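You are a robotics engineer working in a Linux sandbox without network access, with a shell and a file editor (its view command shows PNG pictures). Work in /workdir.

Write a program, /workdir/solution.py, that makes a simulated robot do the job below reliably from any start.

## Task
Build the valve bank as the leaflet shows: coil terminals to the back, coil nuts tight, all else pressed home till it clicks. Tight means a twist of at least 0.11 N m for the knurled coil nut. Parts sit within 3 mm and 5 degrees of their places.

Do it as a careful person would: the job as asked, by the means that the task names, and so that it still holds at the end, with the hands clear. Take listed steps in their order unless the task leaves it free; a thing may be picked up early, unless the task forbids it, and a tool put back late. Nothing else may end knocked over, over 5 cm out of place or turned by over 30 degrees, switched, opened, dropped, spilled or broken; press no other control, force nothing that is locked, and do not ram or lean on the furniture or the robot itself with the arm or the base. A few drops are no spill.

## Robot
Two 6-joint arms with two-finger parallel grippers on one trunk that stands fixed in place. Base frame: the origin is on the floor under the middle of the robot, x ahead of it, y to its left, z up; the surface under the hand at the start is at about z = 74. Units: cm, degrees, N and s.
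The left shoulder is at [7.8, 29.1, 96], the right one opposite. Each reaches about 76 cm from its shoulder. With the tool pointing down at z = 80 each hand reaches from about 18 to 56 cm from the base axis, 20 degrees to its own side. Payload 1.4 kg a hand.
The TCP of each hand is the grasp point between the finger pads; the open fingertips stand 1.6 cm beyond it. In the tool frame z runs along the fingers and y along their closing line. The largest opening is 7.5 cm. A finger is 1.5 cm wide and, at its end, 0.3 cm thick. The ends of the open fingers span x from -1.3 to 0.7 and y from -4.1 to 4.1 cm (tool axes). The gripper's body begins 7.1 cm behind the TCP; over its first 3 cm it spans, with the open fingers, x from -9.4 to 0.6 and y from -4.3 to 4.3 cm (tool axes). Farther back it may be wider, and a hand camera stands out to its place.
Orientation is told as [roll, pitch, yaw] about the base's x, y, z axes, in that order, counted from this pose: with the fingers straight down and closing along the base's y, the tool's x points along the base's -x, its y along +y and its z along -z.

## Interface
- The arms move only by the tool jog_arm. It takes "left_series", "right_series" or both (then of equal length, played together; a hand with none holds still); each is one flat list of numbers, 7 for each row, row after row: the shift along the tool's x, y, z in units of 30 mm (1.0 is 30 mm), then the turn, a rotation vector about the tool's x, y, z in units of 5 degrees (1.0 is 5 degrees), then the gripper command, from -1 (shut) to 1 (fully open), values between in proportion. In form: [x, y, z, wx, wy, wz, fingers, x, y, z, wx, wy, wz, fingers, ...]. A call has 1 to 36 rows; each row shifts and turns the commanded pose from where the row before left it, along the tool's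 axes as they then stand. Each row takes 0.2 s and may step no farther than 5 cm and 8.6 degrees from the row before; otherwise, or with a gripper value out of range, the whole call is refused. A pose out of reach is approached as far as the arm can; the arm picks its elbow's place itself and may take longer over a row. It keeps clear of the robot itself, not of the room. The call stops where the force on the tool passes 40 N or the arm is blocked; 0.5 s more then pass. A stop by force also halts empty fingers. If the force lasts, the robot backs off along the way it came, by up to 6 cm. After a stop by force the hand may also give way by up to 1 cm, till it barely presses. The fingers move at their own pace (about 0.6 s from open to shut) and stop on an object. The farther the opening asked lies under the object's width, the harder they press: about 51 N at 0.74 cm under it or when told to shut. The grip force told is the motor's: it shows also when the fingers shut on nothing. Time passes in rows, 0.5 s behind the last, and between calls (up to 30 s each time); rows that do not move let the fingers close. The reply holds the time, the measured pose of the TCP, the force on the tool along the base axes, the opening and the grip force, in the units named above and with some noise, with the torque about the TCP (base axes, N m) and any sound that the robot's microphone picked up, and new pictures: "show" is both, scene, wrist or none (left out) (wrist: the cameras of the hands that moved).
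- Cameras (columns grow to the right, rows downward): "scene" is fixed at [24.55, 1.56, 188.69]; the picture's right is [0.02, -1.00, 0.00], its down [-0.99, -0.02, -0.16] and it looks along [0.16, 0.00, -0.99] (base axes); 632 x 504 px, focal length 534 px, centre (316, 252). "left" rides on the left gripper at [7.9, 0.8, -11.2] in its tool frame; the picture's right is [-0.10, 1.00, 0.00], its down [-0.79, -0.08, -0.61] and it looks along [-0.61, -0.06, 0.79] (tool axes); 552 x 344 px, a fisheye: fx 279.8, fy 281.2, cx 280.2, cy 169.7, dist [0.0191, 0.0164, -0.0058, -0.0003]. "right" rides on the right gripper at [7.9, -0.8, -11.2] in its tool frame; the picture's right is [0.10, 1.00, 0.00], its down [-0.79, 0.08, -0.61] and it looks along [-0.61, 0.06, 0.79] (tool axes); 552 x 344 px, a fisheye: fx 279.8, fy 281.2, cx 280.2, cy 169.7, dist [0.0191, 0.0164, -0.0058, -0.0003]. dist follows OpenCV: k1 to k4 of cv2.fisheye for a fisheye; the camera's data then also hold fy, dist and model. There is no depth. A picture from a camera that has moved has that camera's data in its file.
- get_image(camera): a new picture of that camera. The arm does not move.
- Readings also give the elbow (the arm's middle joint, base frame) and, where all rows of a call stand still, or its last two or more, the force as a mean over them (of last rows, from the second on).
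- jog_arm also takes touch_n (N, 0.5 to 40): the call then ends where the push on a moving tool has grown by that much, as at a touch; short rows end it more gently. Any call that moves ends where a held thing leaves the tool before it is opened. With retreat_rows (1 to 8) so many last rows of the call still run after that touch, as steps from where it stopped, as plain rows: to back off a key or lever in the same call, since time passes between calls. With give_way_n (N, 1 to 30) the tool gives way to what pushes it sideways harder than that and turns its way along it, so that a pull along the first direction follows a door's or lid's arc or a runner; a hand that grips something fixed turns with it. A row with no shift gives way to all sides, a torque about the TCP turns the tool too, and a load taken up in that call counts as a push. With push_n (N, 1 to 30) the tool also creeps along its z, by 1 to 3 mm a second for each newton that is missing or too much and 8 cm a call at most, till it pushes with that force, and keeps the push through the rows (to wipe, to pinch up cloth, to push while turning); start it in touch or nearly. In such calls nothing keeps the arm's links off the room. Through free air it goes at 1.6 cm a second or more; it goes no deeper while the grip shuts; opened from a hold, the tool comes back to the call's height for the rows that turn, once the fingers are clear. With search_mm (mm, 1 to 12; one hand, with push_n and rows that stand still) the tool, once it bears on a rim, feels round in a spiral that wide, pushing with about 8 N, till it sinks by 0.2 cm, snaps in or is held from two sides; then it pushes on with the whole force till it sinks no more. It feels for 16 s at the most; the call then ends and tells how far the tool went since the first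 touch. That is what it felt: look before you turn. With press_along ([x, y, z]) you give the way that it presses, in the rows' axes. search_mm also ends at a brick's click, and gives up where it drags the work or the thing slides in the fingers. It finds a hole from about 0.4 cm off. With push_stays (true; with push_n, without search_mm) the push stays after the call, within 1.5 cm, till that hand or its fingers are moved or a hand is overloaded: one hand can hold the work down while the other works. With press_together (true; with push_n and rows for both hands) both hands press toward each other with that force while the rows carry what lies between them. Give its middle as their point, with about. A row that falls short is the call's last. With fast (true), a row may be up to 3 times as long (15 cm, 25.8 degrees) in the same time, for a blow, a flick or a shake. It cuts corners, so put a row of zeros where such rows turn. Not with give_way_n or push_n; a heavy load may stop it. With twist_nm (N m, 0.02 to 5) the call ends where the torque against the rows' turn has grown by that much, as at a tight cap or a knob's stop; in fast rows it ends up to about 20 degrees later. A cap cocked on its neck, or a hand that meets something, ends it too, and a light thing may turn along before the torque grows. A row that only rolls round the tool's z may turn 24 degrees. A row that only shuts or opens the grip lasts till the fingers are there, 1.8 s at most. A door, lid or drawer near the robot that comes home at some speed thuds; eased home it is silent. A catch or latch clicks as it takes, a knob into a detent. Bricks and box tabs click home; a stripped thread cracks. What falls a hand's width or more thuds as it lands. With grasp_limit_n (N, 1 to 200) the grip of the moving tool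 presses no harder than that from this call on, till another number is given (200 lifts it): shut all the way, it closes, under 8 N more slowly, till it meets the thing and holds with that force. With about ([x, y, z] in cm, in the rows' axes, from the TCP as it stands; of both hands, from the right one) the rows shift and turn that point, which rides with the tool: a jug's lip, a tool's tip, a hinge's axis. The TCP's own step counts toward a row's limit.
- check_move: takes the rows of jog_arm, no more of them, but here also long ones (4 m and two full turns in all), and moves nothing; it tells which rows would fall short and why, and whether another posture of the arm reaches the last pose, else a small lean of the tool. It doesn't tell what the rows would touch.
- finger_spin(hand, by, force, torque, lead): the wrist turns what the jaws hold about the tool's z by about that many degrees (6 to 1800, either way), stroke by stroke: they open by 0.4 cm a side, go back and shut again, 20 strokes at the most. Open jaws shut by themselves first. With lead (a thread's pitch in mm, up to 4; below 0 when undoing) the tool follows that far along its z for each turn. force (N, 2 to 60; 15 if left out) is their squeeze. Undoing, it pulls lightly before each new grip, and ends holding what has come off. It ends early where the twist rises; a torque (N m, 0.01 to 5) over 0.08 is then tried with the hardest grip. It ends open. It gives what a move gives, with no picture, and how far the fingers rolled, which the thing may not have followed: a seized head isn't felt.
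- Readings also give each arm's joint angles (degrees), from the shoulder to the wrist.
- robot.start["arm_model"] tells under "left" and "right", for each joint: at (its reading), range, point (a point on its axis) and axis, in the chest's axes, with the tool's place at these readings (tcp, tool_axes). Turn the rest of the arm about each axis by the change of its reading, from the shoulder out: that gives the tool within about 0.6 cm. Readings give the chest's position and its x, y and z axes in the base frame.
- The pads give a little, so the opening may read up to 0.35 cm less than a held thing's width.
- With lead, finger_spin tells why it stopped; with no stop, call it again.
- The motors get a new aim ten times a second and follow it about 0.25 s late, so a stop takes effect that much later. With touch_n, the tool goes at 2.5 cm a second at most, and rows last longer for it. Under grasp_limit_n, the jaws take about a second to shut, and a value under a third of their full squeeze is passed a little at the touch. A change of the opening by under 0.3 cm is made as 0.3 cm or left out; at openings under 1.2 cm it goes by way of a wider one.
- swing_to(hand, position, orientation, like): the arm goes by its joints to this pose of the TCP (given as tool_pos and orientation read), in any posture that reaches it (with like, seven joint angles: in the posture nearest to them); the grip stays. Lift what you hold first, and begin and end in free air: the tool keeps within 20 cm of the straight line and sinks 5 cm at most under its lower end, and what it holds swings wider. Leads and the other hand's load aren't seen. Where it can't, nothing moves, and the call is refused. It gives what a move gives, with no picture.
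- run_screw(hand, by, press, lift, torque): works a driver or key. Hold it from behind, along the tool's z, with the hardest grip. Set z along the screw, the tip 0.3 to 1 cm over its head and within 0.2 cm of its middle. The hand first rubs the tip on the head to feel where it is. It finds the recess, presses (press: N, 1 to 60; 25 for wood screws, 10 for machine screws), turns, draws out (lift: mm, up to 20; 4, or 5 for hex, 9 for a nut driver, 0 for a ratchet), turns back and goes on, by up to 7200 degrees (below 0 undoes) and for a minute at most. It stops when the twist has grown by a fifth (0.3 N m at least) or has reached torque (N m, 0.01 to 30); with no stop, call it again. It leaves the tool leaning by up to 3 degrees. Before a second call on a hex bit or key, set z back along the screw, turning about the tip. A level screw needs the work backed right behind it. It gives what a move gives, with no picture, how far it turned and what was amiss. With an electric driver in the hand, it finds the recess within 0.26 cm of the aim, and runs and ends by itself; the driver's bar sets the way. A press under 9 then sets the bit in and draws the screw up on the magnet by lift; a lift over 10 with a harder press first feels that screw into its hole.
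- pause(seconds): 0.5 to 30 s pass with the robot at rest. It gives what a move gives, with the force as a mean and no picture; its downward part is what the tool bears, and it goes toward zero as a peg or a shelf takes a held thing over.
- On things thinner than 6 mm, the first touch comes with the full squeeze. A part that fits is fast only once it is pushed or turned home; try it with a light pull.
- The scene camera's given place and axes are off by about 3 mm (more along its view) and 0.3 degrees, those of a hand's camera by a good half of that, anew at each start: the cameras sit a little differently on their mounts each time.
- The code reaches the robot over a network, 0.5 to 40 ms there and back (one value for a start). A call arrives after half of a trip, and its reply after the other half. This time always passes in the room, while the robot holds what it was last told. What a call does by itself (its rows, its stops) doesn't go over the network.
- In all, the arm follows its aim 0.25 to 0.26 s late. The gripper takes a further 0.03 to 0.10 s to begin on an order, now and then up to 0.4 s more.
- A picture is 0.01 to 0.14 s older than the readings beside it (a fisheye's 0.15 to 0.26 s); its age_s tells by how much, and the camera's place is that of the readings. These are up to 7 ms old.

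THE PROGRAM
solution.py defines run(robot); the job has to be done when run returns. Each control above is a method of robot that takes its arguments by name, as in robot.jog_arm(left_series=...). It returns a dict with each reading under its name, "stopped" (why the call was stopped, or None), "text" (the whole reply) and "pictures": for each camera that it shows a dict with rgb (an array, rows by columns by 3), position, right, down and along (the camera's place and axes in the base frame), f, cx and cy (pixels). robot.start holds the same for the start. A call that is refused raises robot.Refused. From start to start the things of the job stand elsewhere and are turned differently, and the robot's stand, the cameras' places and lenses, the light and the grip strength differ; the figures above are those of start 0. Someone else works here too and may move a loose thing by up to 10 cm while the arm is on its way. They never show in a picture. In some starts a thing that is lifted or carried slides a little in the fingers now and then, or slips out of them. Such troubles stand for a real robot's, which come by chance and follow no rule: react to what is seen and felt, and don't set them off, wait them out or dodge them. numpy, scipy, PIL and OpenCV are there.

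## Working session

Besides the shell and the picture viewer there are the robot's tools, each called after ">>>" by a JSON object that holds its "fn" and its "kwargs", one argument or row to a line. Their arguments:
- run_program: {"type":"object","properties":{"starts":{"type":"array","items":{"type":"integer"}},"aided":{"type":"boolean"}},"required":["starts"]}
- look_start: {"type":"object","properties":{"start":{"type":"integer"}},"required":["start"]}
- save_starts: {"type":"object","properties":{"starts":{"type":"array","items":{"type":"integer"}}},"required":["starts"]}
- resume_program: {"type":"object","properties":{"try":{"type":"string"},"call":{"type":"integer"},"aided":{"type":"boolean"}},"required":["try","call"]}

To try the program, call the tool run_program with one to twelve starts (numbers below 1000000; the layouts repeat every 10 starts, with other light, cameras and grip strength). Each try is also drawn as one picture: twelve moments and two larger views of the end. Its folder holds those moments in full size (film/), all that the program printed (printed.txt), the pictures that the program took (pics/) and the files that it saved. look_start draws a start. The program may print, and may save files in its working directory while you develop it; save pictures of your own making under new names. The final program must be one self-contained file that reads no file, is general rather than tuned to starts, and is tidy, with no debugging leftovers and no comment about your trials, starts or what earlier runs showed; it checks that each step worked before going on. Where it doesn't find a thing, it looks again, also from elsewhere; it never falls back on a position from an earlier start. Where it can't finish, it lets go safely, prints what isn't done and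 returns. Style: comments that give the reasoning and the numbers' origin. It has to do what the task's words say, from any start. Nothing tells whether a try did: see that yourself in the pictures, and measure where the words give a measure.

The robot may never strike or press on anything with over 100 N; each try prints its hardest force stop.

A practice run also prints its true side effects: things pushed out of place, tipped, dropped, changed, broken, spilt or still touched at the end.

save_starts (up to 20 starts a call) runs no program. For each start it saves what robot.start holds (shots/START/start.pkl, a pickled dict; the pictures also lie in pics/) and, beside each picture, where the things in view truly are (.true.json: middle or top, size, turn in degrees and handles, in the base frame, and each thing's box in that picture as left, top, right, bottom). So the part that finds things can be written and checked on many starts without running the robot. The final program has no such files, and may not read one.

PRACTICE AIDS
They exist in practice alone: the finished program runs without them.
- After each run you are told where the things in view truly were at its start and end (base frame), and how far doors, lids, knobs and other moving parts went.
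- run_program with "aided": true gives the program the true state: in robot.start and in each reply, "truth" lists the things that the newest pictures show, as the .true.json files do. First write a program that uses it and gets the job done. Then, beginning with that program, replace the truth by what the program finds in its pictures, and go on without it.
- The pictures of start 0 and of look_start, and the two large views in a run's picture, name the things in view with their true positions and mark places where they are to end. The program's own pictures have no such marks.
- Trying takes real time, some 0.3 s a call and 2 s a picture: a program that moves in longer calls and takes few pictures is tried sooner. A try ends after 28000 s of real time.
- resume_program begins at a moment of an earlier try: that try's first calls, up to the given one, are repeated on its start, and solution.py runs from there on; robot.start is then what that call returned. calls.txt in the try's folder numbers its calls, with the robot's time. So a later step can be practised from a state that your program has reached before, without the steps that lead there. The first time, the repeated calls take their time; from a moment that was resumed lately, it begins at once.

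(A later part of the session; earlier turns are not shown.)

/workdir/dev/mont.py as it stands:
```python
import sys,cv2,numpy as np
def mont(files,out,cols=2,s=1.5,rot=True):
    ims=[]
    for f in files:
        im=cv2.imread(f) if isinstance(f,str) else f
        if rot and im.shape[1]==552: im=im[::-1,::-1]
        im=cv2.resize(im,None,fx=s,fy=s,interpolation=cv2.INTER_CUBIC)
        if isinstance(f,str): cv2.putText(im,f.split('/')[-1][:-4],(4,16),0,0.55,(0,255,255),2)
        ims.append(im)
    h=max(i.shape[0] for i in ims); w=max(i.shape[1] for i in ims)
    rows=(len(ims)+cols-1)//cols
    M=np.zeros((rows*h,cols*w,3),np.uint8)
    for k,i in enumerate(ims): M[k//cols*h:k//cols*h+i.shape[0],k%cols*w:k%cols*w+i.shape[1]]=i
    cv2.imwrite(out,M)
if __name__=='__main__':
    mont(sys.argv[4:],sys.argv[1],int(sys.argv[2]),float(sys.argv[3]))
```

```bash
cd /workdir; cat src/h_job.py; cat dev/e8.py; cat dev/rec.py; cat dev/mk.sh
```

```text
# ---------------------------------------------------------------- the job

def leaflet_steps():
    """Each part in the leaflet's order: its kind, its seat on the manifold, and how deep it goes in, in cm."""
    steps = [(kind, shift(0, y, DECK), PIN) for kind, y in zip(VALVES + [PLATE], STATIONS)]
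    steps += [(COIL_KIND, shift(TUBE, y, DECK + BODY), TIP - BODY) for y in STATIONS[:4]]
    steps += [(NUT_KIND, shift(TUBE, y, DECK + BODY + COIL), TIP - BODY - COIL) for y in STATIONS[:4]]
    steps += [(STOPPER, shift(FRONT_PORT, y, DECK + BODY - 1.08), 1.08) for y in STATIONS[2:4]]
    # In each pair of end ports the back one comes first, since the hand comes in from the front.
    x, y = END_PORT
    return steps + [(kind, shift(front * x, side * y, DECK - 1.25), 1.25) for kind, front, side in
                    ((SILENCER, 1, -1), (SILENCER, -1, -1), (GAUGE, 1, 1), (NIPPLE, -1, 1))]


LOOSE = spread(0.3, 0.3, 0.02, 0.2, 0.2, 6)             # how far a part at rest may be from where it is thought
SEATED = spread(0.05, 0.05, 0.02, 0.2, 0.2, 0.7)
EXACT = spread(0.01, 0.01, 0.01, 0.03, 0.03, 0.03)


def resting(kind, place, level):
    """The pose at rest on this level that is nearest to a measured one."""
    down = -place[2, :3]
    if kind.round:
        place = place @ spin(EZ, np.degrees(np.arctan2(down[1], down[0])))
    rest = kind.rests[np.argmax(-kind.downs @ place[2, :3])]
    twist = place[:3, :3] @ rest[:3, :3].T
    yaw = np.degrees(np.arctan2(twist[1, 0] - twist[0, 1], twist[0, 0] + twist[1, 1]))
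    return shift(*carry(place, kind.solid.middle)[:2], level) @ spin(EZ, yaw) @ rest


class Hand(Arm):
    """An arm that knows the bench and what it holds."""

    def __init__(self, robot, side):
        super().__init__(robot, side)
        self.bench, self.thing, self.held, self.calibrated = None, None, None, False

    def own_shapes(self):
        """What of the hand and its load can hide things from its camera."""
        load = [(self.thing.kind.solid, self.tool @ self.held)] if self.thing else []
        return [(finger_shape(self.width), self.tool), (RAIL, self.tool)] + load

    # -- going about

    def travel(self, goal, opening=None, margin=1.6):
        """Goes up, over and down to a tool pose or posture, as low over the bench as is safe."""
        things = self.bench.things(self.thing) if self.bench else []
        heights = widened(height_map(things), margin + 0.4) + margin
        points = np.vstack([HAND_BODY, *finger_points(np.eye(4), np.array([self.width, opening or self.width]), 0.0)]
                           + ([carry(self.held, self.thing.kind.solid.points[::5])] if self.thing else []))

        def above(q):
            tool = self.true_pose(q)
            ups = shift(np.outer(np.arange(0, 0.99 - min(headroom(heights, carry(tool, points)), 0)), EZ)) @ tool
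            column = self.joints_for(ups)[1:]
            return np.vstack([q, column[np.cumprod(self.room(column) > -2).astype(bool)]])

        up, down = above(self.q), above(goal if goal.ndim == 1 else self.joints_for(goal))[::-1]
        over = np.linspace(up[-1], down[0], int(np.abs(down[0] - up[-1]).max() / 4) + 2)
        # Where the straight way in the joints is too low, the shoulder lifts the whole arm over it.
        lifts = np.arange(0, 70, 1.5)
        low = headroom(heights, carry(self.true_pose(over[:, None] - lifts[:, None] * np.eye(6)[1]), points)) < -0.3
        need = (low * (lifts + 1.5)).max(axis=1)
        over[:, 1] -= np.minimum(np.maximum.accumulate(need), np.maximum.accumulate(need[::-1])[::-1])
        grip = self.grip if opening is None else opening / 3.75 - 1
        if len(up) > 1:
            self.follow(up[1::2] if len(up) % 2 == 0 else up[2::2], 2.0)
        if not self.halted or len(up) == 1:
            self.follow(np.vstack([over, down[1:]]), 3.5, grip=grip)
        if self.halted:
            raise Snag("the arm was stopped on its way")

    def park(self):
        goal = PARK * [self.outward, 1, 1, 1, 1, 1]
        if np.abs(self.q - goal).max() > 6:
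            self.travel(goal, margin=3.0)

    def calibrate(self):
        """Looks at its own fingers and at the manifold from three sides, which fixes most of the arm's unknowns."""
        centre = self.bench.manifold.pose[:3, 3] + [-3, 10 * self.outward, 0]
        facing = np.degrees(np.arctan2(*(centre - self.base)[1::-1]))
        for height, yaw, lean in ((15, 0, 10), (12, 45, 25), (12, -45, 20)):
            self.travel(shift(centre + height * EZ) @ spin(EZ, facing + yaw) @ DOWN @ spin(EY, lean), 7.5, 3.0)
            picture = self.look()
            self.observe(picture, self.own_shapes()[:1], self.own_shapes()[1:], self.tool[:3, 3], 9 * EXACT, carried=True)
            self.calibrated |= self.see_bank(picture)
        if not self.calibrated:
            raise Snag("the hand camera does not find the manifold")

    # -- looking

    def see_bank(self, picture):
        bench = self.bench
        others = shapes(bench.things(bench.manifold, self.thing)) + self.own_shapes()
        # The fit turns about the piece of the manifold that is nearest to the hand.
        centre = carry(bench.manifold.pose, [0, np.clip(carry(inverse(bench.manifold.pose), self.tool[:3, 3])[1], -15, 15), DECK])
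        return self.observe(picture, shapes([bench.manifold]), others, centre, EXACT, least=0.45) is not None

    def see_seated(self, picture, thing):
        fit = self.observe(picture, shapes([thing]), shapes(self.bench.things(thing, self.thing)) + self.own_shapes(), thing.middle, SEATED)
        return thing.pose if fit is None else fit.motion @ thing.pose

    def see_loose(self, picture, thing, reach):
        """Finds a part anew within reach of where it was; tells whether it is there."""
        kind, others = thing.kind, shapes(self.bench.things(thing)) + self.own_shapes()
        level, place, guess = underside(kind, thing.pose), thing.pose, np.zeros(3)
        if reach:
            _, match, place = Finder(picture, others, self.bench.covers).search(kind, thing.middle, reach, level=level)
            guess = (carry(place, kind.solid.middle) - thing.middle) * [1, 1, 0]
            print('      find',kind.name,round(match,2),guess,np.argmax(-kind.downs@place[2,:3])) #DEBUG
            # A part that lies about where it was thought serves as a landmark for the arm.
            if norm(guess) < 1.2:
                place = shift(-guess) @ place
            else:
                guess = guess * 1e-6
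            if match < 0.2:
                return False
        fit = self.observe(picture, [(kind.solid, place)], others, carry(place, kind.solid.middle), LOOSE, guess)
        if fit is not None:
            thing.pose = resting(kind, fit.motion @ place, level)
        return fit is not None

    def see_held(self, picture, slack):
        """Measures how the part lies in the fingers; slack is told in the bench's axes."""
        solid, place = self.thing.kind.solid, self.tool @ self.held
        others = shapes(self.bench.things(self.thing)) + self.own_shapes()[:2]
        # The pads leave it free only to slide along them and to turn about the closing line.
        pads = spread(9, 0.04, 9, 0.5, 20, 0.5 if self.width > 1 else 5, axes=self.tool)
        fit = Fit(picture, [(solid, place)], others, carry(self.tool, self.pinch), np.linalg.inv(np.linalg.inv(slack) + np.linalg.inv(pads)), 8, 2)
        print('      held',round(fit.share,2),fit.count,getattr(fit,'step',None)); self.fits.append(fit) #DEBUG
        if fit.share > 0.3:
            self.held = inverse(self.tool) @ fit.motion @ place
        return fit.share > 0.3

    # -- picking up and setting down

    def grasp(self, thing, tool_in_part, point, width, gap_):
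        """From above the part: goes down round it, looks once more, shuts, and measures the hold."""
        kind = thing.kind
        level, offset = underside(kind, thing.pose), inverse(thing.pose) @ tool_in_part
        pinch = carry(inverse(tool_in_part), point)
        self.follow(self.line(shift(0, 0, 2.5) @ tool_in_part), 2.0, grip=min((width + 2 * gap_) / 3.75 - 1, 1))
        self.settle(shift(0, 0, 2.5) @ tool_in_part, pinch, 0.15, tries=2)
        before = thing.middle
        if not self.see_loose(self.look(), thing, 0):
            raise Snag("the part is not where it was")
        goal = shift(thing.middle - before) @ tool_in_part
        self.follow(self.line(shift(0, 0, 0.5) @ goal), 1.0)
        self.settle(shift(0, 0, 0.5) @ goal, pinch, 0.1, tries=2)
        air = finger_points(goal, np.array([width]), gap_, False)[..., 2].min() - level
        touched = False
        if air < 0.45:
            touched = self.sink(self.tool[2, 3] - goal[2, 3] + air + 0.7)
            low = finger_points(self.tool, np.array([self.width]), 0.0, False)[..., 2].min()
            print('      touch',touched,round(low-level,2)) #DEBUG
            self.relax()
        else:
            self.follow(self.line(goal), 1.0)
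        self.fingers(0)
        print('    grasp',kind.name,'width',self.width,width,self.reply[self.side+'_finger_force'],gap(self.tool,goal)) #DEBUG
        if not width - 0.5 < self.width < width + 0.45:
            self.fingers(width + 2 * gap_)
            raise Snag("the fingers missed the part")
        held = inverse(shift(0, 0, level - low if touched else 0) @ self.tool) @ thing.pose
        # Shutting squares the part to the pads and centres it between them.
        centre, closing = carry(held @ inverse(thing.pose), point + thing.middle - before), (held @ offset)[:3, 1]
        self.thing, self.pinch = thing, centre * [1, 0, 1]
        self.held = pose(turn(np.degrees(np.cross(closing, EY))), self.pinch) @ shift(-centre) @ held
        self.see_held(self.look(), spread(0.3, 0.3, 0.04 if touched else 0.15, 1.5, 1.5, 5))

    def let_go(self, gap_):
        self.relax()
        self.fingers(self.width + 0.1 + 2 * gap_)
        self.thing = None

    def set_down(self, place, gap_):
        thing = self.thing
        self.travel(shift(0, 0, 1.5) @ place @ inverse(self.held))
        self.see_held(self.look(), spread(0.08, 0.08, 0.3, 3, 3, 3))
        goal = shift(0, 0, 0.4) @ place @ inverse(self.held)
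        self.follow(self.line(goal), 1.0)
        self.sink(self.tool[2, 3] - goal[2, 3] + 1.2)
        thing.pose = resting(thing.kind, self.tool @ self.held, TABLE)
        self.let_go(gap_)
def truth(robot,name,near):
    r=robot.get_image(camera='scene'); T=r.get('truth'); T=T['things'] if isinstance(T,dict) else T
    c=[x for x in T if name in x['name']]
    x=min(c,key=lambda x:norm(np.array(x['centre'])-near)) if c else None
    return x and (x['centre'],x['yaw'],x['tilt'])
def fetch(robot,B,hands,th,seat,support):
    P=Plan(B,hands,th,seat,support)
    while True:
        hand=None
        for k in range(4):
            def favour(p): return 0 if hand is None else 1.5*(p.arm!=hands.index(hand))+np.minimum(norm(turn_of(inverse(hand.tool)@p.tool))/20,2)
            pk,b,home=P.choose(th.pose,favour); a,g=pk.arm[b],pk.grip[b]; tool=pk.tool[b]
            if hand is hands[a] and norm(turn_of(inverse(hand.tool)@tool))<20: break
            hand=hands[a]; hands[1-a].park()
            if not hand.calibrated: hand.calibrate()
            hand.travel(shift(0,0,4.5)@tool,7.5); TAG[0]='pick '+th.kind.name
            pic=hand.look()
            if norm(th.middle-B.manifold.middle)<25: hand.see_bank(pic)
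            print('   seen',hand.see_loose(pic,th,2.0))
        hand.grasp(th,tool,carry(pk.places[pk.place[b]],P.grips.points[g]),P.grips.widths[g],pk.gap[b])
        if home:
            e=P.ends.best(a,g); return hand,P.ends.tool[e],P.ends.gap[e]
        e=P.stops.best(a,g,P.onward); want=P.stops.tool[e]@hand.held; TAG[0]='put'
        hand.set_down(resting(th.kind,want,TABLE) if th.kind.round else P.stops.places[P.stops.place[e]],P.stops.gap[e])
def insert(robot,B,hand,th,seat,depth,tool,host):
    TAG[0]='insert '+th.kind.name
    if th.kind.round:
        m=inverse(seat)@tool@hand.held; seat=seat@spin(EZ,np.degrees(np.arctan2(m[1,0]-m[0,1],m[0,0]+m[1,1])))
    hand.travel(shift(0,0,depth+1.3)@seat@inverse(hand.held))
    for h in (0.3,0.25):
        pic=hand.look(); hand.see_bank(pic)
        aim=hand.see_seated(pic,host)@inverse(host.pose)@seat if host else seat
        hand.see_held(pic,spread(0.05,0.05,0.3,2,2,2)); tip=hand.held[:3,3]
        way=hand.slope_at(tip)[:3,1]; goal=shift(depth*EZ+way/way[2]*h)@aim@inverse(hand.held)
        if h==0.3: hand.follow(hand.line(goal),1.0)
        hand.settle(goal,tip,0.035,way)
    z=lambda:(hand.tool@hand.held)[2,3]-aim[2,3]
    print('   before entry',z(),depth)
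    step=np.eye(6)[1]*(z()-depth+0.3)/-way[2]
    hand.send(hand.paced([np.where(step!=0,hand.q+step+hand.lead(step),hand.aim)]),rest=1)
    print('   after j2',z(),gap(hand.tool@hand.held,aim))
    hand.sink(z()+0.2); print('   sunk',z(),gap(hand.tool@hand.held,aim))
    pic=hand.look()
    return aim,z
def push(hand,z,forces=(5,10,15,20,25,30)):
    for F in forces:
        hand.send(hand.paced([hand.pressing(F,hand.held[:3,3])]),rest=1); print('   push',F,round(z(),2),hand.reply[hand.side+'_ft_force'],hand.aim-hand.q,hand.width)
        if any('click' in l for l in extra(hand.reply)) or hand.halted: break
    hand.look()
def begin(robot):
    hands=[Hand(robot,s) for s in ('left','right')]
    for h in hands: h.follow([PARK*[h.outward,1,1,1,1,1]])
    pic=Picture(robot.get_image(camera='scene')['pictures']['scene']); B=Bench(pic); B.survey(pic,[s[0] for s in leaflet_steps()])
    for h in hands: h.bench=B
    return hands,B
def one(robot,B,hands,kind,seat,depth,host=None):
    seat=B.manifold.pose@seat; th=min([t for t in B.loose if t.kind is kind],key=lambda t:norm(t.middle-[40,0,0]))
    print('=====',kind.name)
    hand,tool,gap_=fetch(robot,B,hands,th,seat,seat[2,3]+(depth if kind in (STOPPER,SILENCER,NIPPLE,GAUGE) else 0))
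    aim,z=insert(robot,B,hand,th,seat,depth,tool,host)
    return hand,th,seat,aim,z,gap_
def finish(robot,B,hand,th,seat,gap_):
    hand.let_go(gap_); B.loose.remove(th); th.pose=seat; B.built.append(th)
    hand.follow(hand.line(shift(0,0,3.5)@hand.tool),1.5); hand.fingers(6); TAG[0]='after'; pic=hand.look(); hand.see_bank(pic); print('   seated',gap(seat,hand.see_seated(pic,th)))
    T=hand.reply.get('truth'); T=T['things'] if isinstance(T,dict) else T
    print('   truth',[(x['name'],x['centre'],x['yaw'],x['tilt']) for x in T or [] if norm(np.array(x['centre'])-th.middle)<2.5])
def run(robot):
    try:
        hands,B=begin(robot); S=leaflet_steps()
        hand,v,seat,aim,z,g=one(robot,B,hands,*S[0]); push(hand,z); finish(robot,B,hand,v,seat,g)
        hand,th,seat,aim,z,g=one(robot,B,hands,*S[5],v); push(hand,z); finish(robot,B,hand,th,seat,g)
    finally: dump()

import pickle, time, os, sys
np.set_printoptions(precision=2,suppress=True,linewidth=200)
REC=[]
TAG=['']
def dump(): pickle.dump([{**r,'fits':[dict(pixels=f.edges.pixels,matched=f.matched,share=f.share) for f in r.get('fits',[]) if hasattr(f,'edges')]} for r in REC],open('rec.pkl','wb'))
def extra(reply):
    return [l for l in reply['text'].split('\n') if not l.startswith(('time','left_','right_','chest','left j','right j'))]
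#!/bin/bash
cd /workdir; cat src/*.py dev/rec.py "$@" > solution.py; python3 -m py_compile solution.py
```

```bash
cd /workdir; cat src/f_room.py src/g_plan.py
```

```text
# ---------------------------------------------------------------- the bench
CELL, CORNER, CELLS = 0.2, np.array([-10.0, -110.0]), (550, 1000)      # the height map's grid


def cells(points):
    index = np.clip((points[..., :2] - CORNER) / CELL + 0.5, 0, np.array(CELLS) - 1).astype(int)
    return index[..., 0], index[..., 1]


def height_map(things):
    """The top of the bench and of these things, cell by cell."""
    out = np.full(CELLS, TABLE, np.float32)
    for thing in things:
        rim = cells(carry(thing.pose, thing.kind.solid.points))
        i, j = np.mgrid[rim[0].min():rim[0].max() + 1, rim[1].min():rim[1].max() + 1].reshape(2, -1)
        eyes = np.column_stack([CORNER[0] + i * CELL, CORNER[1] + j * CELL, np.full(len(i), 150.0)])
        drop = thing.kind.solid.cast(carry(inverse(thing.pose), eyes), np.tile(-thing.pose[2, :3], (len(i), 1)))[0]
        out[i, j] = np.maximum(out[i, j], 150 - drop)
    return out


def widened(heights, margin):
    size = 2 * int(round(margin / CELL)) + 1
    return cv2.dilate(heights, cv2.getStructuringElement(cv2.MORPH_ELLIPSE, (size, size)))


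class Thing:
    """Something on the bench, with its best known pose."""

    def __init__(self, kind, place):
        self.kind, self.pose = kind, place

    @property
    def middle(self):
        return carry(self.pose, self.kind.solid.middle)


def shapes(things):
    return [(thing.kind.solid, thing.pose) for thing in things]


class Bench:
    """What lies where. The manifold, as the scene camera first shows it, fixes the frame for both arms."""

    def __init__(self, picture):
        # The bench is 80 by 120 cm, with the manifold near its middle and square to it.
        finder = Finder(picture, [], lambda p: (np.abs(p[..., 0] - 54) < 36) & (np.abs(p[..., 1] + 8) < 50))
        _, match, place = finder.search(MANIFOLD, (50, -8), 20, yaws=np.arange(-15, 16, 3))
        for _ in range(2):
            fit = Fit(picture, [(MANIFOLD.solid, place)], [], place[:3, 3], spread(1, 1, 0.01, 0.01, 0.01, 3), reach=8)
            place = fit.motion @ place
        if match < 1 or fit.share < 0.5:
            raise Snag("the manifold is not in sight")
        self.manifold = Thing(MANIFOLD, place)
        self.fixed, self.built, self.loose, self.mirages = [self.manifold], [], [], []

    def covers(self, points):
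        return (np.abs(points[..., 0] - 54) < 36) & (np.abs(points[..., 1] - self.manifold.pose[1, 3]) < 59)

    def things(self, *but):
        return [thing for thing in self.fixed + self.built + self.loose if thing not in but]

    def search(self, finder, kind, spot, reach, rests=None):
        """As Finder.search, on the bench and on whatever else near the spot could bear a part."""
        found = []
        for level in np.unique(self.floor[cells(lattice(spot, 1.5, 1.5))].round(1)) if kind is not RACK else [TABLE]:
            score, match, place = finder.search(kind, spot, reach, rests, level=level)
            borne = kind is RACK or abs(self.floor[cells(carry(place, kind.solid.middle))] - level) < 0.2
            found.append((score * (1 if borne else 0.6), match, place))
        return max(found, key=lambda f: f[0])

    def survey(self, picture, wanted):
        """Finds the leaflet, the rack and the wanted kinds anew, big ones first so that they explain their pixels."""
        centre = self.manifold.pose[:3, 3]
        finder = Finder(picture, shapes([self.manifold] + self.built), self.covers)
        leaflet = finder.search(LEAFLET, centre + [28, 0, 0], 16, yaws=np.arange(-12, 13, 3))[2]
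        self.fixed, self.loose = [self.manifold, Thing(LEAFLET, leaflet), Thing(PLATFORM, np.eye(4))], []
        self.floor = height_map([self.manifold])
        for kind in [RACK] + sorted(dict.fromkeys(wanted), key=lambda k: -k.bulk):
            count, finder.known = max(wanted.count(kind), 1), shapes(self.things())
            spots = finder.seeds(kind, centre + [4, 0, 0], 60)[:5 * count + 2]
            found = [self.search(finder, kind, spot, 1 + kind.solid.radius / 3) for spot in spots]
            for score, match, place in sorted(found, key=lambda f: -f[0]):
                thing = Thing(kind, place)
                taken = [t for t in self.things() + self.mirages if t.kind is kind]
                if count and match > 0.35 and all(norm(t.middle - thing.middle) > 1.7 for t in taken):
                    thing.match=match
                    slack = spread(0.3, 0.3, 0.01, 0.01, 0.01, 4)
                    thing.pose = Fit(picture, shapes([thing]), finder.known, thing.middle, slack, 4, 1.5).motion @ place
                    (self.fixed if kind is RACK else self.loose).append(thing)
                    count -= 1
            if kind is RACK:
                self.floor = height_map([t for t in self.fixed if t.kind in (MANIFOLD, RACK)])

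# ---------------------------------------------------------------- grips
# Spots on a finger's inner face (tool x, z) that may meet a part, and a price for lying near the edge.
PADS = [(0.2, 1.25, 2.5), (-0.1, 1.1, 1.2), (-0.35, 0.9, 1.2), (-0.15, 0.6, 0.4), (-0.5, 0.1, 0.0)]
ROUND = np.arange(0.0, 360, 15)


class Grips:
    """The ways to hold a kind of part, as poses of the tool in the part's frame.

    Each family is a closing axis, a width, the points to grip, a price, and whether the part can be fitted so held.
    """

    def __init__(self, *families):
        rows = []
        for axis, width, points, price, fits in families:
            across = unit(np.cross(axis, EZ if abs(axis[2]) < 0.5 else EY))
            for sign, point, (x, z, edge) in itertools.product((1, -1), points, PADS):
                frame = pose(np.column_stack([across, sign * axis, np.cross(across, sign * axis)]), point)
                rows += [(tool, point, width, price + edge, fits) for tool in frame @ spin(EY, np.arange(0.0, 360, 10)) @ shift(-x, 0, -z)]
        self.tools, self.points, self.widths, self.prices, self.fits = map(np.array, zip(*rows))


def stem_grips(width, heights, length):
    return Grips((EY, width, [(0, 0, z) for z in heights], 0, True), (EZ, length, [(0, 0, length / 2)], 3, False))


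VALVE_GRIPS = Grips((EY, 2.2, [(-0.2, 0, 1.8)], 0, True), (EY, 2.2, [(-2.4, 0, 2.0), (2.4, 0, 2.0)], 5, False),
                    (EZ, BODY, [(-1.3, 0, 1.4)], 0, False), (EZ, BODY, [(-2.7, y, 1.4) for y in both(0.3)], 4, False),
                    (EX, 0.78, [(TUBE, 0, 4.3), (TUBE, 0, 5.0)], 1, False),
                    *[(axis, 0.78, [(TUBE, 0, 4.6)], 5, False) for axis in unit(np.array([(1, 1, 0), (1, -1, 0)]))])
GRIPS = {PLATE: Grips((EY, 2.2, [(0, 0, 1.1)], 0, True), (EY, 2.2, [(-2.4, 0, 1.1), (2.4, 0, 1.1)], 5, False),
                      (EZ, 1.78, [(x, 0, 0.9) for x in (-2.4, 0, 2.4)], 2, False)),
         COIL_KIND: Grips((EY, 2.14, [(0, 0, 1.6)], 0, True), (EZ, 2.52, [(0, 0, 1.3)], 2, False)),
         NUT_KIND: Grips((EY, 2.05, [(0, 0, 0.65), (0, 0, 0.85)], 0, True), (EZ, NUT, [(0, 0, 0.6)], 2, False)),
         STOPPER: stem_grips(1.26, [2.05], 2.8), SILENCER: stem_grips(1.72, [2.9], 4.6),
         NIPPLE: stem_grips(1.7, [2.3], 4.85), GAUGE: Grips((EY, 3.9, [(0, 0, 3.25)], 0, True)),
         **dict.fromkeys(VALVES, VALVE_GRIPS)}


def hand_points():
    """Points round the fingers' rims (x, z, thickness), and on the gripper's body, its motor and the camera."""
    corners = np.array([(0.63, -5.1, 2.3), (0.63, -1.1, 0.67), (0.58, 1.6, 0.3), (-0.3, 1.6, 0.3), (-0.63, 1.46, 0.3),
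                        (-2.52, -1.1, 0.67), (-4.87, -5.1, 2.3)])
    rim = np.vstack([np.linspace(a, b, int(norm(b - a) / 0.65) + 1, endpoint=False) for a, b in zip(corners, corners[1:])])
    blocks = [((-9.4, 0.8), both(4.6), (-10, -7.0)), ((-6, 0.6), both(4.3), (-7.0, -5.1)), ((-8.6, -0.2), both(4.2), (-21, -12)),
              ((6.3, 9.5), both(2.4), (-12.9, -9.7)), ((2, 5), both(1.5), (-13, -11))]
    body = []
    for block in blocks:
        grid = np.stack(np.meshgrid(*[np.linspace(a, b, int((b - a) / 2.3) + 2) for a, b in block]), axis=-1).reshape(-1, 3)
        body.append(grid[np.isclose(grid[:, :, None], block).any(axis=(1, 2))])
    return rim, np.vstack(body)


FINGER_RIM, HAND_BODY = hand_points()


def finger_points(tools, widths, gaps, swept=True):
    """Points of both fingers, opened by a gap a side; if swept, also where they pass as they shut."""
    x, z, thick = FINGER_RIM.T
    gaps = np.broadcast_to(gaps, widths.shape)[:, None]
    inner = 0 * thick + (0.1 if swept else gaps) + 0 * gaps
    y = widths[:, None] / 2 + np.hstack([inner, (inner + gaps + thick) / 2, gaps + thick])
    y = np.hstack([y, -y])
    return carry(tools, np.stack([np.tile(x, 6) + 0 * y, y, np.tile(z, 6) + 0 * y], axis=-1))


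def headroom(heights, points):
    return (points[..., 2] - heights[cells(points)]).min(axis=-1)


class Space:
    """Prices for tool poses among some things; the hand comes and goes vertically, so a height map serves."""

    def __init__(self, things, support):
        heights = height_map(things)
        # What is no higher than the part's support may be touched; the rest needs a margin from above too.
        self.near = [(widened(heights + 0.6 * m * (heights > support + 0.1), m), price) for m, price in ((0.2, 0), (0.4, 3), (0.8, 1))]
        self.far = [(widened(heights, m) + 0.8 * m, price) for m, price in ((0.8, 0), (1.4, 3), (2.4, 0.7))]

    def price(self, arm, tools, widths, gaps):
        q = arm.joints_for(tools)
        room = arm.room(q)
        # Best are a slight lean toward the camera, which then sees the part well, and joints far from their ends.
        lean = np.degrees(np.arcsin(np.clip(-tools[:, 2, 0], -1, 1)))
        out = np.where(room > 1, np.maximum(1 - room / 20, 0) ** 2 * 6 + ((lean - 10) / 35) ** 2, np.inf)
        live = np.flatnonzero(room > 1)
        for some in np.array_split(live, len(live) // 3000 + 1):
            for maps, points in ((self.near, finger_points(tools[some], widths[some], gaps[some])), (self.far, carry(tools[some], HAND_BODY))):
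                where = cells(points)
                for heights, price in maps:
                    out[some] += np.where((points[..., 2] < heights[where]).any(axis=1), price or np.inf, 0)
        return out


def underside(kind, place):
    return carry(place, kind.solid.points)[:, 2].min()


@functools.lru_cache(None)
def usable(kind, up):
    """The grips that come from above, close about level and miss the part, when this way of its frame is up."""
    grips, up = GRIPS[kind], unit(np.array(up, float))
    slant = np.abs(grips.tools[:, :3, 1] @ up)
    some = np.flatnonzero((grips.tools[:, :3, 2] @ up < -0.3) & (slant < (0.3 if kind.round else 0.1)))
    keep = []
    for g in some:
        points = np.vstack([finger_points(grips.tools[[g]], grips.widths[[g]], 0.25, False)[0], carry(grips.tools[g], HAND_BODY)])
        points = points[norm(np.cross(points - kind.solid.middle, up)) < kind.solid.radius]
        keep.append(not len(points) or np.isinf(kind.solid.cast(points - 0.3 * up, np.tile(up, (len(points), 1)))[0]).all())
    return some[np.array(keep, bool)]


class Options:
    """Every way for either arm to hold a part at any of some poses, with its price.

    skews tilt and turn the hand off the part's faces, in degrees; the shutting fingers then right the part.
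    """

    def __init__(self, arms, space, kind, places, gaps=(0.7,), skews=((0, 0),)):
        grips, low, rows = GRIPS[kind], underside(kind, places[0]), []
        pairs = [(k, g) for k, place in enumerate(places) for g in usable(kind, tuple(place[2, :3].round(2)))]
        k, g = np.array(pairs, int).reshape(-1, 2).T
        square, centre = places[k] @ grips.tools[g], carry(places[k], grips.points[g, None])[:, 0]
        for tilt, yaw in skews:
            about = pose(turn(tilt * unit(np.cross(square[:, :3, 1], EZ)) + yaw * EZ), centre)
            tools = about @ shift(-centre) @ square
            tips = carry(tools, [(x, y, 1.6) for x in (0.58, -0.3) for y in (0.0,)])[..., 2].min(axis=1)
            some = np.flatnonzero(tips > low - 0.02)
            for (a, arm), gap_ in itertools.product(enumerate(arms), gaps):
                wide = np.full(len(some), gap_ + 0.02 * (abs(tilt) + abs(yaw)))
                price = space.price(arm, tools[some], grips.widths[g[some]], wide)
                price += 3 * (gap_ < 0.5) + 0.25 * (abs(tilt) + abs(yaw)) + 8 * np.abs(square[some, 2, 1])
                rows += [(a, k[i], g[i], w, p, tools[i], bool(tilt or yaw)) for i, w, p in zip(some, wide, price) if p < np.inf]
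        columns = list(zip(*rows)) or [()] * 7
        self.arm, self.place, self.grip = [np.array(c, int) for c in columns[:3]]
        self.gap, self.price, self.tool, self.skewed = [np.array(c) for c in columns[3:]]
        self.places, self.size = places, (len(arms), len(grips.tools))

    def by_grip(self, extra=0.0):
        """The lowest price for each arm and grip."""
        out = np.full(self.size, np.inf)
        np.minimum.at(out, (self.arm, self.grip), self.price + extra)
        return out

    def best(self, arm, grip, extra=0.0):
        return np.argmin(np.where((self.arm == arm) & (self.grip == grip), self.price + extra, np.inf))


def alike(kind, place):
    """The poses that a round part cannot be told apart in."""
    return place @ spin(EZ, ROUND if kind.round else ROUND[:1])


def free_spots(things, radius, count):
    """Well spread spots near the robot where a part can be set down with the most room round it."""
    free = ndimage.distance_transform_edt(height_map(things) < TABLE + 0.1) * CELL - radius
    spots = np.stack(np.meshgrid(np.arange(28, 45.0), np.arange(-48, 44.0), [TABLE]), axis=-1).reshape(-1, 3)
    room = free[cells(spots)]
    merit, out = np.where(room > 0.8, np.minimum(room, 5) - 0.05 * np.abs(spots[:, 0] - 36) - 0.03 * np.abs(spots[:, 1]), -np.inf), []
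    while len(out) < count and merit.max() > -np.inf:
        out.append(spots[merit.argmax()])
        merit[norm(spots - out[-1]) < 7] = -np.inf
    return out


class Plan:
    """The cheapest chain of grips from the bench to a part's seat, setting it down on the way where need be."""

    STEP = 14.0         # the price of one more setting down and picking up

    def __init__(self, bench, arms, thing, seat, support):
        self.arms, self.kind, self.others = arms, thing.kind, bench.things(thing)
        self.grips = GRIPS[self.kind]
        self.ends = Options(arms, Space(self.others, support), self.kind, alike(self.kind, seat), (0.6, 0.35))
        self.finish = self.ends.by_grip() + np.where(self.grips.fits, 0, np.inf)
        self.stops, self.onward, self.put = None, None, np.full(self.finish.shape, np.inf)

    def add_stops(self, now):
        """Prices setting the part down, at any free spot, yaw and way up, by what it then takes to finish."""
        kind, rest = self.kind, np.argmax(-self.kind.downs @ now[2, :3])
        rests = sorted({0, rest}) if rest < kind.usual else range(len(kind.rests))
        places, states, risks = [], [], []
        for spot, k in itertools.product(free_spots(self.others, kind.solid.radius, 10 if len(rests) < 3 else 5), rests):
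            same = kind.round and abs(kind.rests[k][2, 2]) > 0.99
            states += list(len(places) + np.arange(len(ROUND)) * (not same))
            places += list(shift(spot) @ spin(EZ, ROUND) @ kind.rests[k])
            risks += [0.04 * norm(spot - now[:3, 3]) + 8 * (k >= kind.usual)] * len(ROUND)
        stops = self.stops = Options(self.arms, Space(self.others, TABLE), kind, np.array(places))
        state, risk = np.array(states)[stops.place], np.array(risks)[stops.place]
        for _ in range(4):
            value = np.full(len(places), np.inf)
            rest_of_way = np.minimum(self.finish, self.put)[stops.arm, stops.grip]
            np.minimum.at(value, state, stops.price + self.grips.prices[stops.grip] + rest_of_way)
            self.onward = value[state] + risk + self.STEP
            self.put = stops.by_grip(self.onward)

    def choose(self, now, favour=lambda picks: 0):
        """How to pick the part up where it lies now: the options, the best one's index, and whether it goes home."""
        space = Space(self.others, underside(self.kind, now))
        picks = Options(self.arms, space, self.kind, alike(self.kind, now), (0.7, 0.35))
        for stage in range(3):
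            if stage == 1 and self.stops is None:
                self.add_stops(now)
            if stage == 2:
                skews = list(itertools.product((0, 13, -13), (0, 18, -18)))
                picks = Options(self.arms, space, self.kind, alike(self.kind, now), (0.7, 0.35), skews)
            if not len(picks.price):
                continue
            home = np.where(picks.skewed, np.inf, self.finish[picks.arm, picks.grip])
            total = picks.price + self.grips.prices[picks.grip] + np.minimum(home, self.put[picks.arm, picks.grip])
            best = np.argmin(total + favour(picks))
            if total[best] < self.STEP + 2 if stage == 0 else picks.price[best] < 9 and total[best] < np.inf:
                break
        if not len(picks.price) or total[best] == np.inf:
            return None
        self.total=total[best]
        return picks, best, home[best] <= self.put[picks.arm[best], picks.grip[best]]
```

```bash
cd /workdir; cat src/c_see.py; cat dev/lib.py dev/show.py dev/viz.py
```

```text
# ---------------------------------------------------------------- pictures

class Picture:
    """A picture and its camera (pinhole or fisheye)."""

    def __init__(self, data, camera=None):
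        self.rgb = data["rgb"]
        axes = Rotation.from_matrix(np.column_stack([data["right"], data["down"], data["along"]]))
        self.pose = pose(axes.as_matrix(), data["position"]) if camera is None else camera
        self.focal = np.array([data["f"], data.get("fy", data["f"])])
        self.centre = np.array([data["cx"], data["cy"]]) - 0.5
        self.bend = np.array(data["dist"]) if data.get("model") == "fisheye" else None
        self.blurred = {}

    def stretch(self, angle):
        return 1 + angle ** 2 * np.polyval(self.bend[::-1], angle ** 2)

    def pixels(self, points):
        """Pixels of points in the camera's frame."""
        if self.bend is None:
            return points[..., :2] / points[..., 2:] * self.focal + self.centre
        angle = np.arctan2(norm(points[..., :2]), points[..., 2])[..., None]
        return unit(points[..., :2]) * angle * self.stretch(angle) * self.focal + self.centre

    def project(self, points):
        return self.pixels(carry(inverse(self.pose), points))

    def rays(self, pixels):
        """Directions of pixels in the camera's frame."""
        flat = (np.asarray(pixels, float) - self.centre) / self.focal
        if self.bend is None:
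            return unit(np.concatenate([flat, np.ones_like(flat[..., :1])], axis=-1))
        angle = radius = norm(flat)[..., None]
        for _ in range(4):
            angle = radius / self.stretch(angle)
        return np.concatenate([unit(flat) * np.sin(angle), np.cos(angle)], axis=-1)

    def on_level(self, pixels, z):
        way = self.rays(pixels) @ self.pose[:3, :3].T
        return self.pose[:3, 3] + way * (z - self.pose[2, 3]) / way[..., 2:]

    def smooth(self, sigma):
        if sigma not in self.blurred:
            self.blurred[sigma] = cv2.GaussianBlur(self.rgb.astype(np.float32), (0, 0), sigma)
        return self.blurred[sigma]


def sample(image, pixels):
    """Interpolated values of an image at an array of pixels."""
    flat = pixels.reshape(-1, 2).astype(np.float32)
    grid = np.resize(flat, (len(flat) // 512 + 1, 512, 2))
    out = cv2.remap(image, grid[..., 0], grid[..., 1], cv2.INTER_LINEAR, borderMode=cv2.BORDER_REPLICATE)
    return out.reshape((-1,) + image.shape[2:])[:len(flat)].reshape(pixels.shape[:-1] + image.shape[2:])



class Edges:
    """The visible edges of some things in a picture: points, pixels, normals and expected changes of colour."""

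    def __init__(self, picture, things, others, spacing):
        eye, points, ways = picture.pose[:3, 3], [], []
        for solid, place in things:
            local = carry(inverse(place), eye)
            p, w = solid.outline(local, spacing * norm(solid.points - local).min() / picture.focal[0])
            points.append(carry(place, p))
            ways.append(w @ place[:3, :3].T)
        points, ways, scene = np.vstack(points), np.vstack(ways), things + others
        pixels = picture.project(points)
        keep = ((pixels > 4) & (pixels < np.array(picture.rgb.shape[1::-1]) - 5)).all(axis=1)
        self.in_frame = keep.sum()
        keep[keep] = trace(scene, eye, unit(points[keep] - eye))[0] > norm(points[keep] - eye) - 0.06
        points, pixels = points[keep], pixels[keep]
        normals = unit((picture.project(points + 0.01 * ways[keep]) - pixels)[:, ::-1] * [-1, 1])
        (far_a, a, face_a), (far_b, b, face_b), (_, before, _), (_, beyond, _) = [
            trace(scene, eye, picture.rays(pixels + k * normals) @ picture.pose[:3, :3].T) for k in (-1.3, 1.3, -4, 4)]
        change = COLOUR[b] - COLOUR[a]
        # Steel mirrors its surroundings and may look lighter or darker than what lies beside it.
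        sure = (norm(change) > 0.45) & (((a != PAINT["steel"]) & (b != PAINT["steel"])) | (norm(change) > 1.7))
        crease = (face_a != face_b) | (np.abs(np.minimum(far_a, 999) - np.minimum(far_b, 999)) > 0.5)
        # An edge right beside something nearer, or a faint one beside a bold one, would be taken for that.
        keep = np.abs(np.minimum(far_a, far_b) - norm(points - eye)) < 0.7
        keep &= sure | (((a != b) | crease) & (before == a) & (beyond == b))
        self.points, self.pixels, self.normals = points[keep], pixels[keep], normals[keep]
        self.sure, self.change = sure[keep], unit(change[keep])

    def response(self, steps):
        """How well colour steps (edges by places by RGB) match what each edge should show."""
        return np.where(self.sure[:, None], np.einsum("esc,ec->es", steps, self.change), 0.7 * norm(steps))

    def measure(self, picture, reach):
        """Pixels along each normal to the best matching edge within reach, and its strength from 0 to 1."""
        along = np.arange(-reach - 1, reach + 1.01, 0.5)
        lines = self.pixels[:, None] + along[:, None] * self.normals[:, None]
        aside = (self.normals[:, ::-1] * [-1, 1])[:, None]
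        values = sum(sample(picture.smooth(0.6), lines + k * aside) for k in (-1, 0, 1)) / 3
        r = self.response((values[:, 4:] - values[:, :-4]) / (values.mean(axis=1, keepdims=True) + 25))
        peaks = (r[:, 1:-1] >= r[:, :-2]) & (r[:, 1:-1] > r[:, 2:])
        merit = peaks * np.sqrt(np.maximum(r[:, 1:-1], 0)) * np.exp(-0.75 * (along[3:-3] / reach) ** 2)
        best, edge = merit.argmax(axis=1) + 1, np.arange(len(r))
        before, top, after = r[edge, best - 1], r[edge, best], r[edge, best + 1]
        offsets = along[best + 2] + 0.25 * (before - after) / np.minimum(before - 2 * top + after, -1e-6)
        strength = np.clip((top - 0.04) / 0.25, 0, 1) * (merit.max(axis=1) > 0)
        return np.where(strength > 0, offsets, 0), strength

    def vote(self, picture, reach):
        """As measure, but for the shift and turn of the whole outline that matches best."""
        logs = np.log(picture.smooth(1.5) + 25)
        slopes = [cv2.Sobel(logs, -1, 1, 0) / 8, cv2.Sobel(logs, -1, 0, 1) / 8]
        grid = np.arange(-reach, reach + 0.1, 2.0)
        shifts = np.stack(np.meshgrid(grid, grid), axis=-1).reshape(-1, 2)
        swirl = (self.pixels - self.pixels.mean(axis=0))[:, ::-1] * [-1, 1]
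        best, turns = (-np.inf, None), int(0.07 * norm(swirl).mean() * min(1, reach / 30) / 3)
        for k in range(-turns, turns + 1):
            moves = shifts + (swirl * 3 * k / norm(swirl).mean())[:, None]
            steps = sum(sample(slopes[a], self.pixels[:, None] + moves) * self.normals[:, a, None, None] for a in (0, 1))
            votes = np.clip(self.response(steps), -0.1, 0.12) * np.where(self.sure, 1, 0.5)[:, None]
            score = votes.mean(axis=0) * (1 - 0.15 * (norm(shifts) / reach) ** 2)
            if score.max() > best[0]:
                best = score.max(), moves[:, score.argmax()]
        return (best[1] * self.normals).sum(axis=1), np.ones(len(self.pixels))


def spread(*sigmas, axes=np.eye(3)):
    """Covariance of a pose that is known to so many cm and degrees along the given axes."""
    frame = np.kron(np.eye(2), axes[:3, :3])
    return frame @ np.diag(np.square(sigmas)) @ frame.T


class Fit:
    """Moves a rigid group of things about a centre until its edges match a picture.

    doubt is the covariance of that motion; reach is how many pixels off the first guess may be.
    Gives the motion, the weight of what was seen, and the share of the edges that matched.
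    """

    def __init__(self, picture, things, others, centre, doubt, reach=10, spacing=4, guess=(0, 0, 0)):
        def motion(s):
            return moved(shift(centre), s) @ shift(-centre)

        step, prior, fine = np.r_[guess, 0.0, 0, 0], np.linalg.inv(doubt), [4, 2.5, 2]
        self.motion, self.weight, self.share, self.count = motion(step), np.zeros((6, 6)), 0.0, 0
        for stage, width in enumerate(([reach, 7] if reach > 20 else [reach] if reach > 4 else []) + fine):
            voting = stage == 0 and reach > 4
            edges = Edges(picture, [(s, self.motion @ p) for s, p in things], others, spacing * (1 + voting * reach / 30))
            if len(edges.points) < 10:
                return
            offsets, strength = (edges.vote if voting else edges.measure)(picture, width)
            points, goal = carry(inverse(self.motion), edges.points), edges.pixels + offsets[:, None] * edges.normals
            for k in range(5):
                misses = np.array([((picture.project(carry(motion(step + d), points)) - goal) * edges.normals).sum(axis=1)
                                   for d in np.vstack([np.zeros(6), 1e-3 * np.eye(6)])])
                miss, slope = misses[0], (misses[1:] - misses[0]).T / 1e-3
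                # Neighbouring points err alike, so each counts as if it were good to 1.5 px only.
                trust = strength / 2.25 / (1 + (miss / (99 if voting else max(0.6, width / 2 * 0.7 ** k))) ** 2) ** 2
                self.weight = slope.T @ (slope * trust[:, None])
                damping = np.diag([4, 4, 4, 1, 1, 1.0]) * voting
                step = step - np.linalg.solve(self.weight + prior + damping, slope.T @ (trust * miss) + prior @ step)
            self.motion = motion(step)
        self.step, self.edges, self.matched = step, edges, strength * (np.abs(miss) < 1)
        self.share, self.count = self.matched.mean(), len(miss)


def lattice(centre, half, pitch):
    """Level grid of points, rows along x, reaching at least half cm each way."""
    steps = np.arange(-int(half / pitch), int(half / pitch) + 1) * pitch
    return np.stack(np.meshgrid(steps, steps, [0.0], indexing="ij"), axis=-1)[:, :, 0] + centre


def tone(logs):
    """Brightness, and two colour differences that shade hardly changes."""
    return logs.mean(axis=-1), np.stack([logs[..., 0] - logs[..., 1], logs[..., 2] - logs[..., 1]], axis=-1)


class Finder:
    """Finds things that rest on the bench by the colours that a picture shows against the known ones."""

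    def __init__(self, picture, known, bench):
        self.picture, self.known, self.bench, self.eye = picture, known, bench, picture.pose[:3, 3]
        # The bare bench serves as the grey card for this picture's exposure and colour cast.
        spots = picture.on_level(lattice([picture.centre[0], picture.centre[1], 0], 310, 10)[..., :2], TABLE).reshape(-1, 3)
        spots = spots[self.in_view(spots) & bench(spots)]
        spots = spots[np.isinf(trace(known, self.eye, unit(spots - self.eye))[0])]
        seen = sample(picture.smooth(1.0), picture.project(spots)) if len(spots) > 20 else [PAINTS["bench"][:3]]
        self.gain = np.float32(PAINTS["bench"][:3] / np.median(seen, axis=0))

    def in_view(self, points):
        pixels = self.picture.project(points)
        return ((pixels > 1) & (pixels < np.array(self.picture.rgb.shape[1::-1]) - 2)).all(axis=-1)

    def evidence(self, points, top):
        """Log odds, for each paint, that a point shows it rather than what is known to lie there."""
        seen = sample(self.picture.smooth(0.5), self.picture.project(points))
        light, hue = tone(np.log(seen * self.gain + 25))
        hue *= np.clip((235 - seen.min(axis=-1, keepdims=True)) / 20, 0, 1)          # burnt-out pixels have no hue
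        likely = []
        for (*_, gloss), mean_light, mean_hue in zip(PAINTS.values(), *tone(COLOUR)):
            # Shade and sheen wash a colour out, but hardly shift it sideways.
            way, grain = unit(mean_hue + 1e-4), 0.01 + 2.5 / np.exp(mean_light)
            along, across = np.hypot(grain, 0.26 * norm(mean_hue)), np.hypot(grain, 0.08 * norm(mean_hue))
            off = hue - mean_hue * np.clip(1 - 1.4 * (light - mean_light), 0.5, 1.05)[..., None]
            far = ((light - mean_light) / gloss) ** 2 + (off @ way / along) ** 2 + (off @ (way[::-1] * [1, -1]) / across) ** 2
            likely.append((1 + far / 6) ** -4.5 / (gloss * along * across) + 2.0)
        likely, rays = np.array(likely, np.float32), unit(points - self.eye)
        far, paint, _ = [a.reshape(light.shape) for a in trace(self.known, self.eye, rays.reshape(-1, 3))]
        # What is known may be a little off its place, or in shade.
        near = ndimage.maximum_filter(paint == np.arange(len(PAINTS))[:, None, None], (1, 3, 3))
        likely[0] = behind = np.maximum((likely * near).max(axis=0), 0.1 * likely.max(axis=0) * np.isfinite(far))
        odds = np.clip(np.log(likely / (0.9 * behind + 0.1 * likely[1:].mean(axis=0))), -3, 4)
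        # A nut hardly differs from the bench but for its hole, which is darker than all of the ring round it.
        pitch = norm(points[0, 1] - points[0, 0])
        ring = np.abs(norm(lattice(0, 0.7 + pitch, pitch)) - 0.68) < pitch / 2
        dip = np.clip(ndimage.minimum_filter(light, footprint=ring) - light - 0.05, 0, 0.5)
        odds[PAINT["hole"]] += 30 * dip * ~near[[PAINT["hole"], PAINT["black"], PAINT["grey"]]].any(axis=0)
        hidden = np.isfinite(far) & (self.eye[2] + np.minimum(far, 999) * rays[..., 2] > top) | near[PAINT["paper"]]
        foot = self.eye + rays * ((TABLE - self.eye[2]) / rays[..., 2:])
        return odds * (self.in_view(points) & ~hidden & self.bench(foot))

    def search(self, kind, around, reach, rests=None, yaws=None, level=TABLE):
        """The best pose within reach of a spot, with its score (log odds times cm²) and that score per cm²."""
        solid, best = kind.solid, (-np.inf, 0.0, None)
        pitch = min(solid.radius ** 0.7 / 7.5, 0.5)
        for k in range(len(kind.rests)) if rests is None else rests:
            rest = kind.rests[k]
            height = carry(rest, solid.points)[:, 2].max()
            centre = np.array([around[0], around[1], level + height / 2])
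            tries = np.arange(0, 360, 7.5 if solid.radius > 2.5 else 15) if yaws is None else yaws
            poses = shift(around[0], around[1], level) @ spin(EZ, np.array(tries[:1] if kind.round and abs(rest[2, 2]) > 0.99 else tries, float)) @ rest
            tips = carry(poses, solid.points[::7]) - self.eye
            half = min(np.abs(self.eye + tips * (centre[2] - self.eye[2]) / tips[..., 2:] - centre).max() + 3 * pitch, 3 * solid.radius)
            rays = unit(lattice(centre, half, pitch) - self.eye)
            size, back = len(rays), inverse(poses)
            far, paints, _ = solid.cast(np.repeat(carry(back, self.eye[None])[:, 0], size ** 2, axis=0),
                                        (rays.reshape(-1, 3) @ poses[:, :3, :3]).reshape(-1, 3))
            inside, paints = np.isfinite(far).reshape(-1, size, size), paints.reshape(-1, size, size)
            paints = np.where(inside, paints, np.where(ndimage.maximum_filter(inside, (1, 5, 5)), 0, -1))
            used = np.unique(paints[paints >= 0])
            odds = self.evidence(lattice(centre, half + reach, pitch), level + 0.8 * height)[used]
            shape, count = (fft.next_fast_len(odds.shape[1]),) * 2, odds.shape[1] - size + 1
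            masks = (paints[:, None] == used[:, None, None]).astype(np.float32)
            # Small features (a hole, a label, a tube) tell the most, so they count more than their area.
            masks *= np.where(used > 0, np.clip(inside.sum() / masks.sum(axis=(0, 2, 3)) / 3, 1, 2.5), 1)[:, None, None]
            scores = fft.irfft2((fft.rfft2(odds.astype(np.float32), shape) * fft.rfft2(masks, shape).conj()).sum(axis=1), shape)
            # An uncommon way of lying has to match clearly better than a common one.
            scores = scores[:, :count, :count] * pitch ** 2 * (1 if k < kind.usual or rests is not None else 0.7)
            yaw, i, j = np.unravel_index(scores.argmax(), scores.shape)
            if scores.max() > best[0]:
                offset = (np.array([i, j]) - (count - 1) / 2) * pitch
                best = scores.max(), scores.max() / max(inside[yaw].sum() * pitch ** 2, 1), shift(*offset, 0) @ poses[yaw]
        return best

    def seeds(self, kind, centre, reach):
        """The spots that are richest in a kind's most telling paint, best first."""
        points = lattice([centre[0], centre[1], TABLE + 1.2], reach, 0.3)
        odds = np.maximum(self.evidence(points, TABLE + 9)[PAINT[kind.paint]], 0)
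        # Taking off the wider surroundings keeps patches of glare from ranking high.
        rich = np.subtract(*[ndimage.gaussian_filter(odds, kind.solid.radius * k) for k in (1.2, 4)])
        peaks = np.argwhere((rich == ndimage.maximum_filter(rich, 5)) & (rich > 0.05))
        return [points[i, j] for i, j in sorted(peaks, key=lambda p: -rich[tuple(p)])]
import pickle,sys,os,glob
def load(*names):
    g={}
    for n in names or sorted(glob.glob('/workdir/src/*.py')): exec(compile(open(n if '/' in n else f'/workdir/src/{n}.py').read(),n,'exec'),g)
    return g
class Fake:
    def __init__(s,n=0): s.start=pickle.load(open(f'/workdir/shots/{n}/start.pkl','rb'))
import sys,pickle,cv2,numpy as np
sys.path.insert(0,'/workdir/dev')
from mont import mont
def tiles(ims,out,cols):
    h=max(i.shape[0] for i in ims); w=max(i.shape[1] for i in ims); rows=(len(ims)+cols-1)//cols
    M=np.zeros((rows*h,cols*w,3),np.uint8)
    for k,i in enumerate(ims): M[k//cols*h:k//cols*h+i.shape[0],k%cols*w:k%cols*w+i.shape[1]]=i
    cv2.imwrite(out,M)
if __name__=='__main__':
    R=pickle.load(open('/workdir/runs/004_start0/rec.pkl','rb'))
    tag=sys.argv[1].split(','); s=float(sys.argv[2]); cols=int(sys.argv[3]); hw,hh=int(sys.argv[4]),int(sys.argv[5])
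    sel=[int(x) for x in sys.argv[6:]]
    ims=[]
    for i,r in enumerate(R):
        if r['tag'] in tag and (not sel or i in sel):
            im=r['pic']['rgb'][...,::-1]
            if r['tag']!='scene':
                im=im[::-1,::-1]; cy=344-100; cx=552-280
                if hw<276: im=im[max(0,cy-hh):cy+hh,cx-hw:cx+hw]
            im=cv2.resize(im,None,fx=s,fy=s,interpolation=cv2.INTER_CUBIC); cv2.putText(im,str(i),(4,16),0,0.55,(0,255,255),2); ims.append(im)
    tiles(ims,'/workdir/v/m.png',cols)
def overlay(pic,fits,s=3,crop=True,pad=12):
    im=cv2.resize(np.ascontiguousarray(pic.rgb[...,::-1]),None,fx=s,fy=s,interpolation=cv2.INTER_CUBIC); al=[]
    for f in fits:
        if not hasattr(f,'edges'): continue
        for p,g in zip(f.edges.pixels,f.matched): cv2.circle(im,tuple(np.rint((p+.5)*s-.5).astype(int)),1,(0,255,0) if g>0.3 else (255,0,255),-1)
        al.append(f.edges.pixels)
    if crop and al:
        uv=np.vstack(al); a=np.maximum(uv.min(0)-pad,0).astype(int)*s; b=(uv.max(0)+pad).astype(int)*s; im=im[a[1]:b[1],a[0]:b[0]]
    return np.ascontiguousarray(im[::-1,::-1] if pic.bend is not None else im)
```

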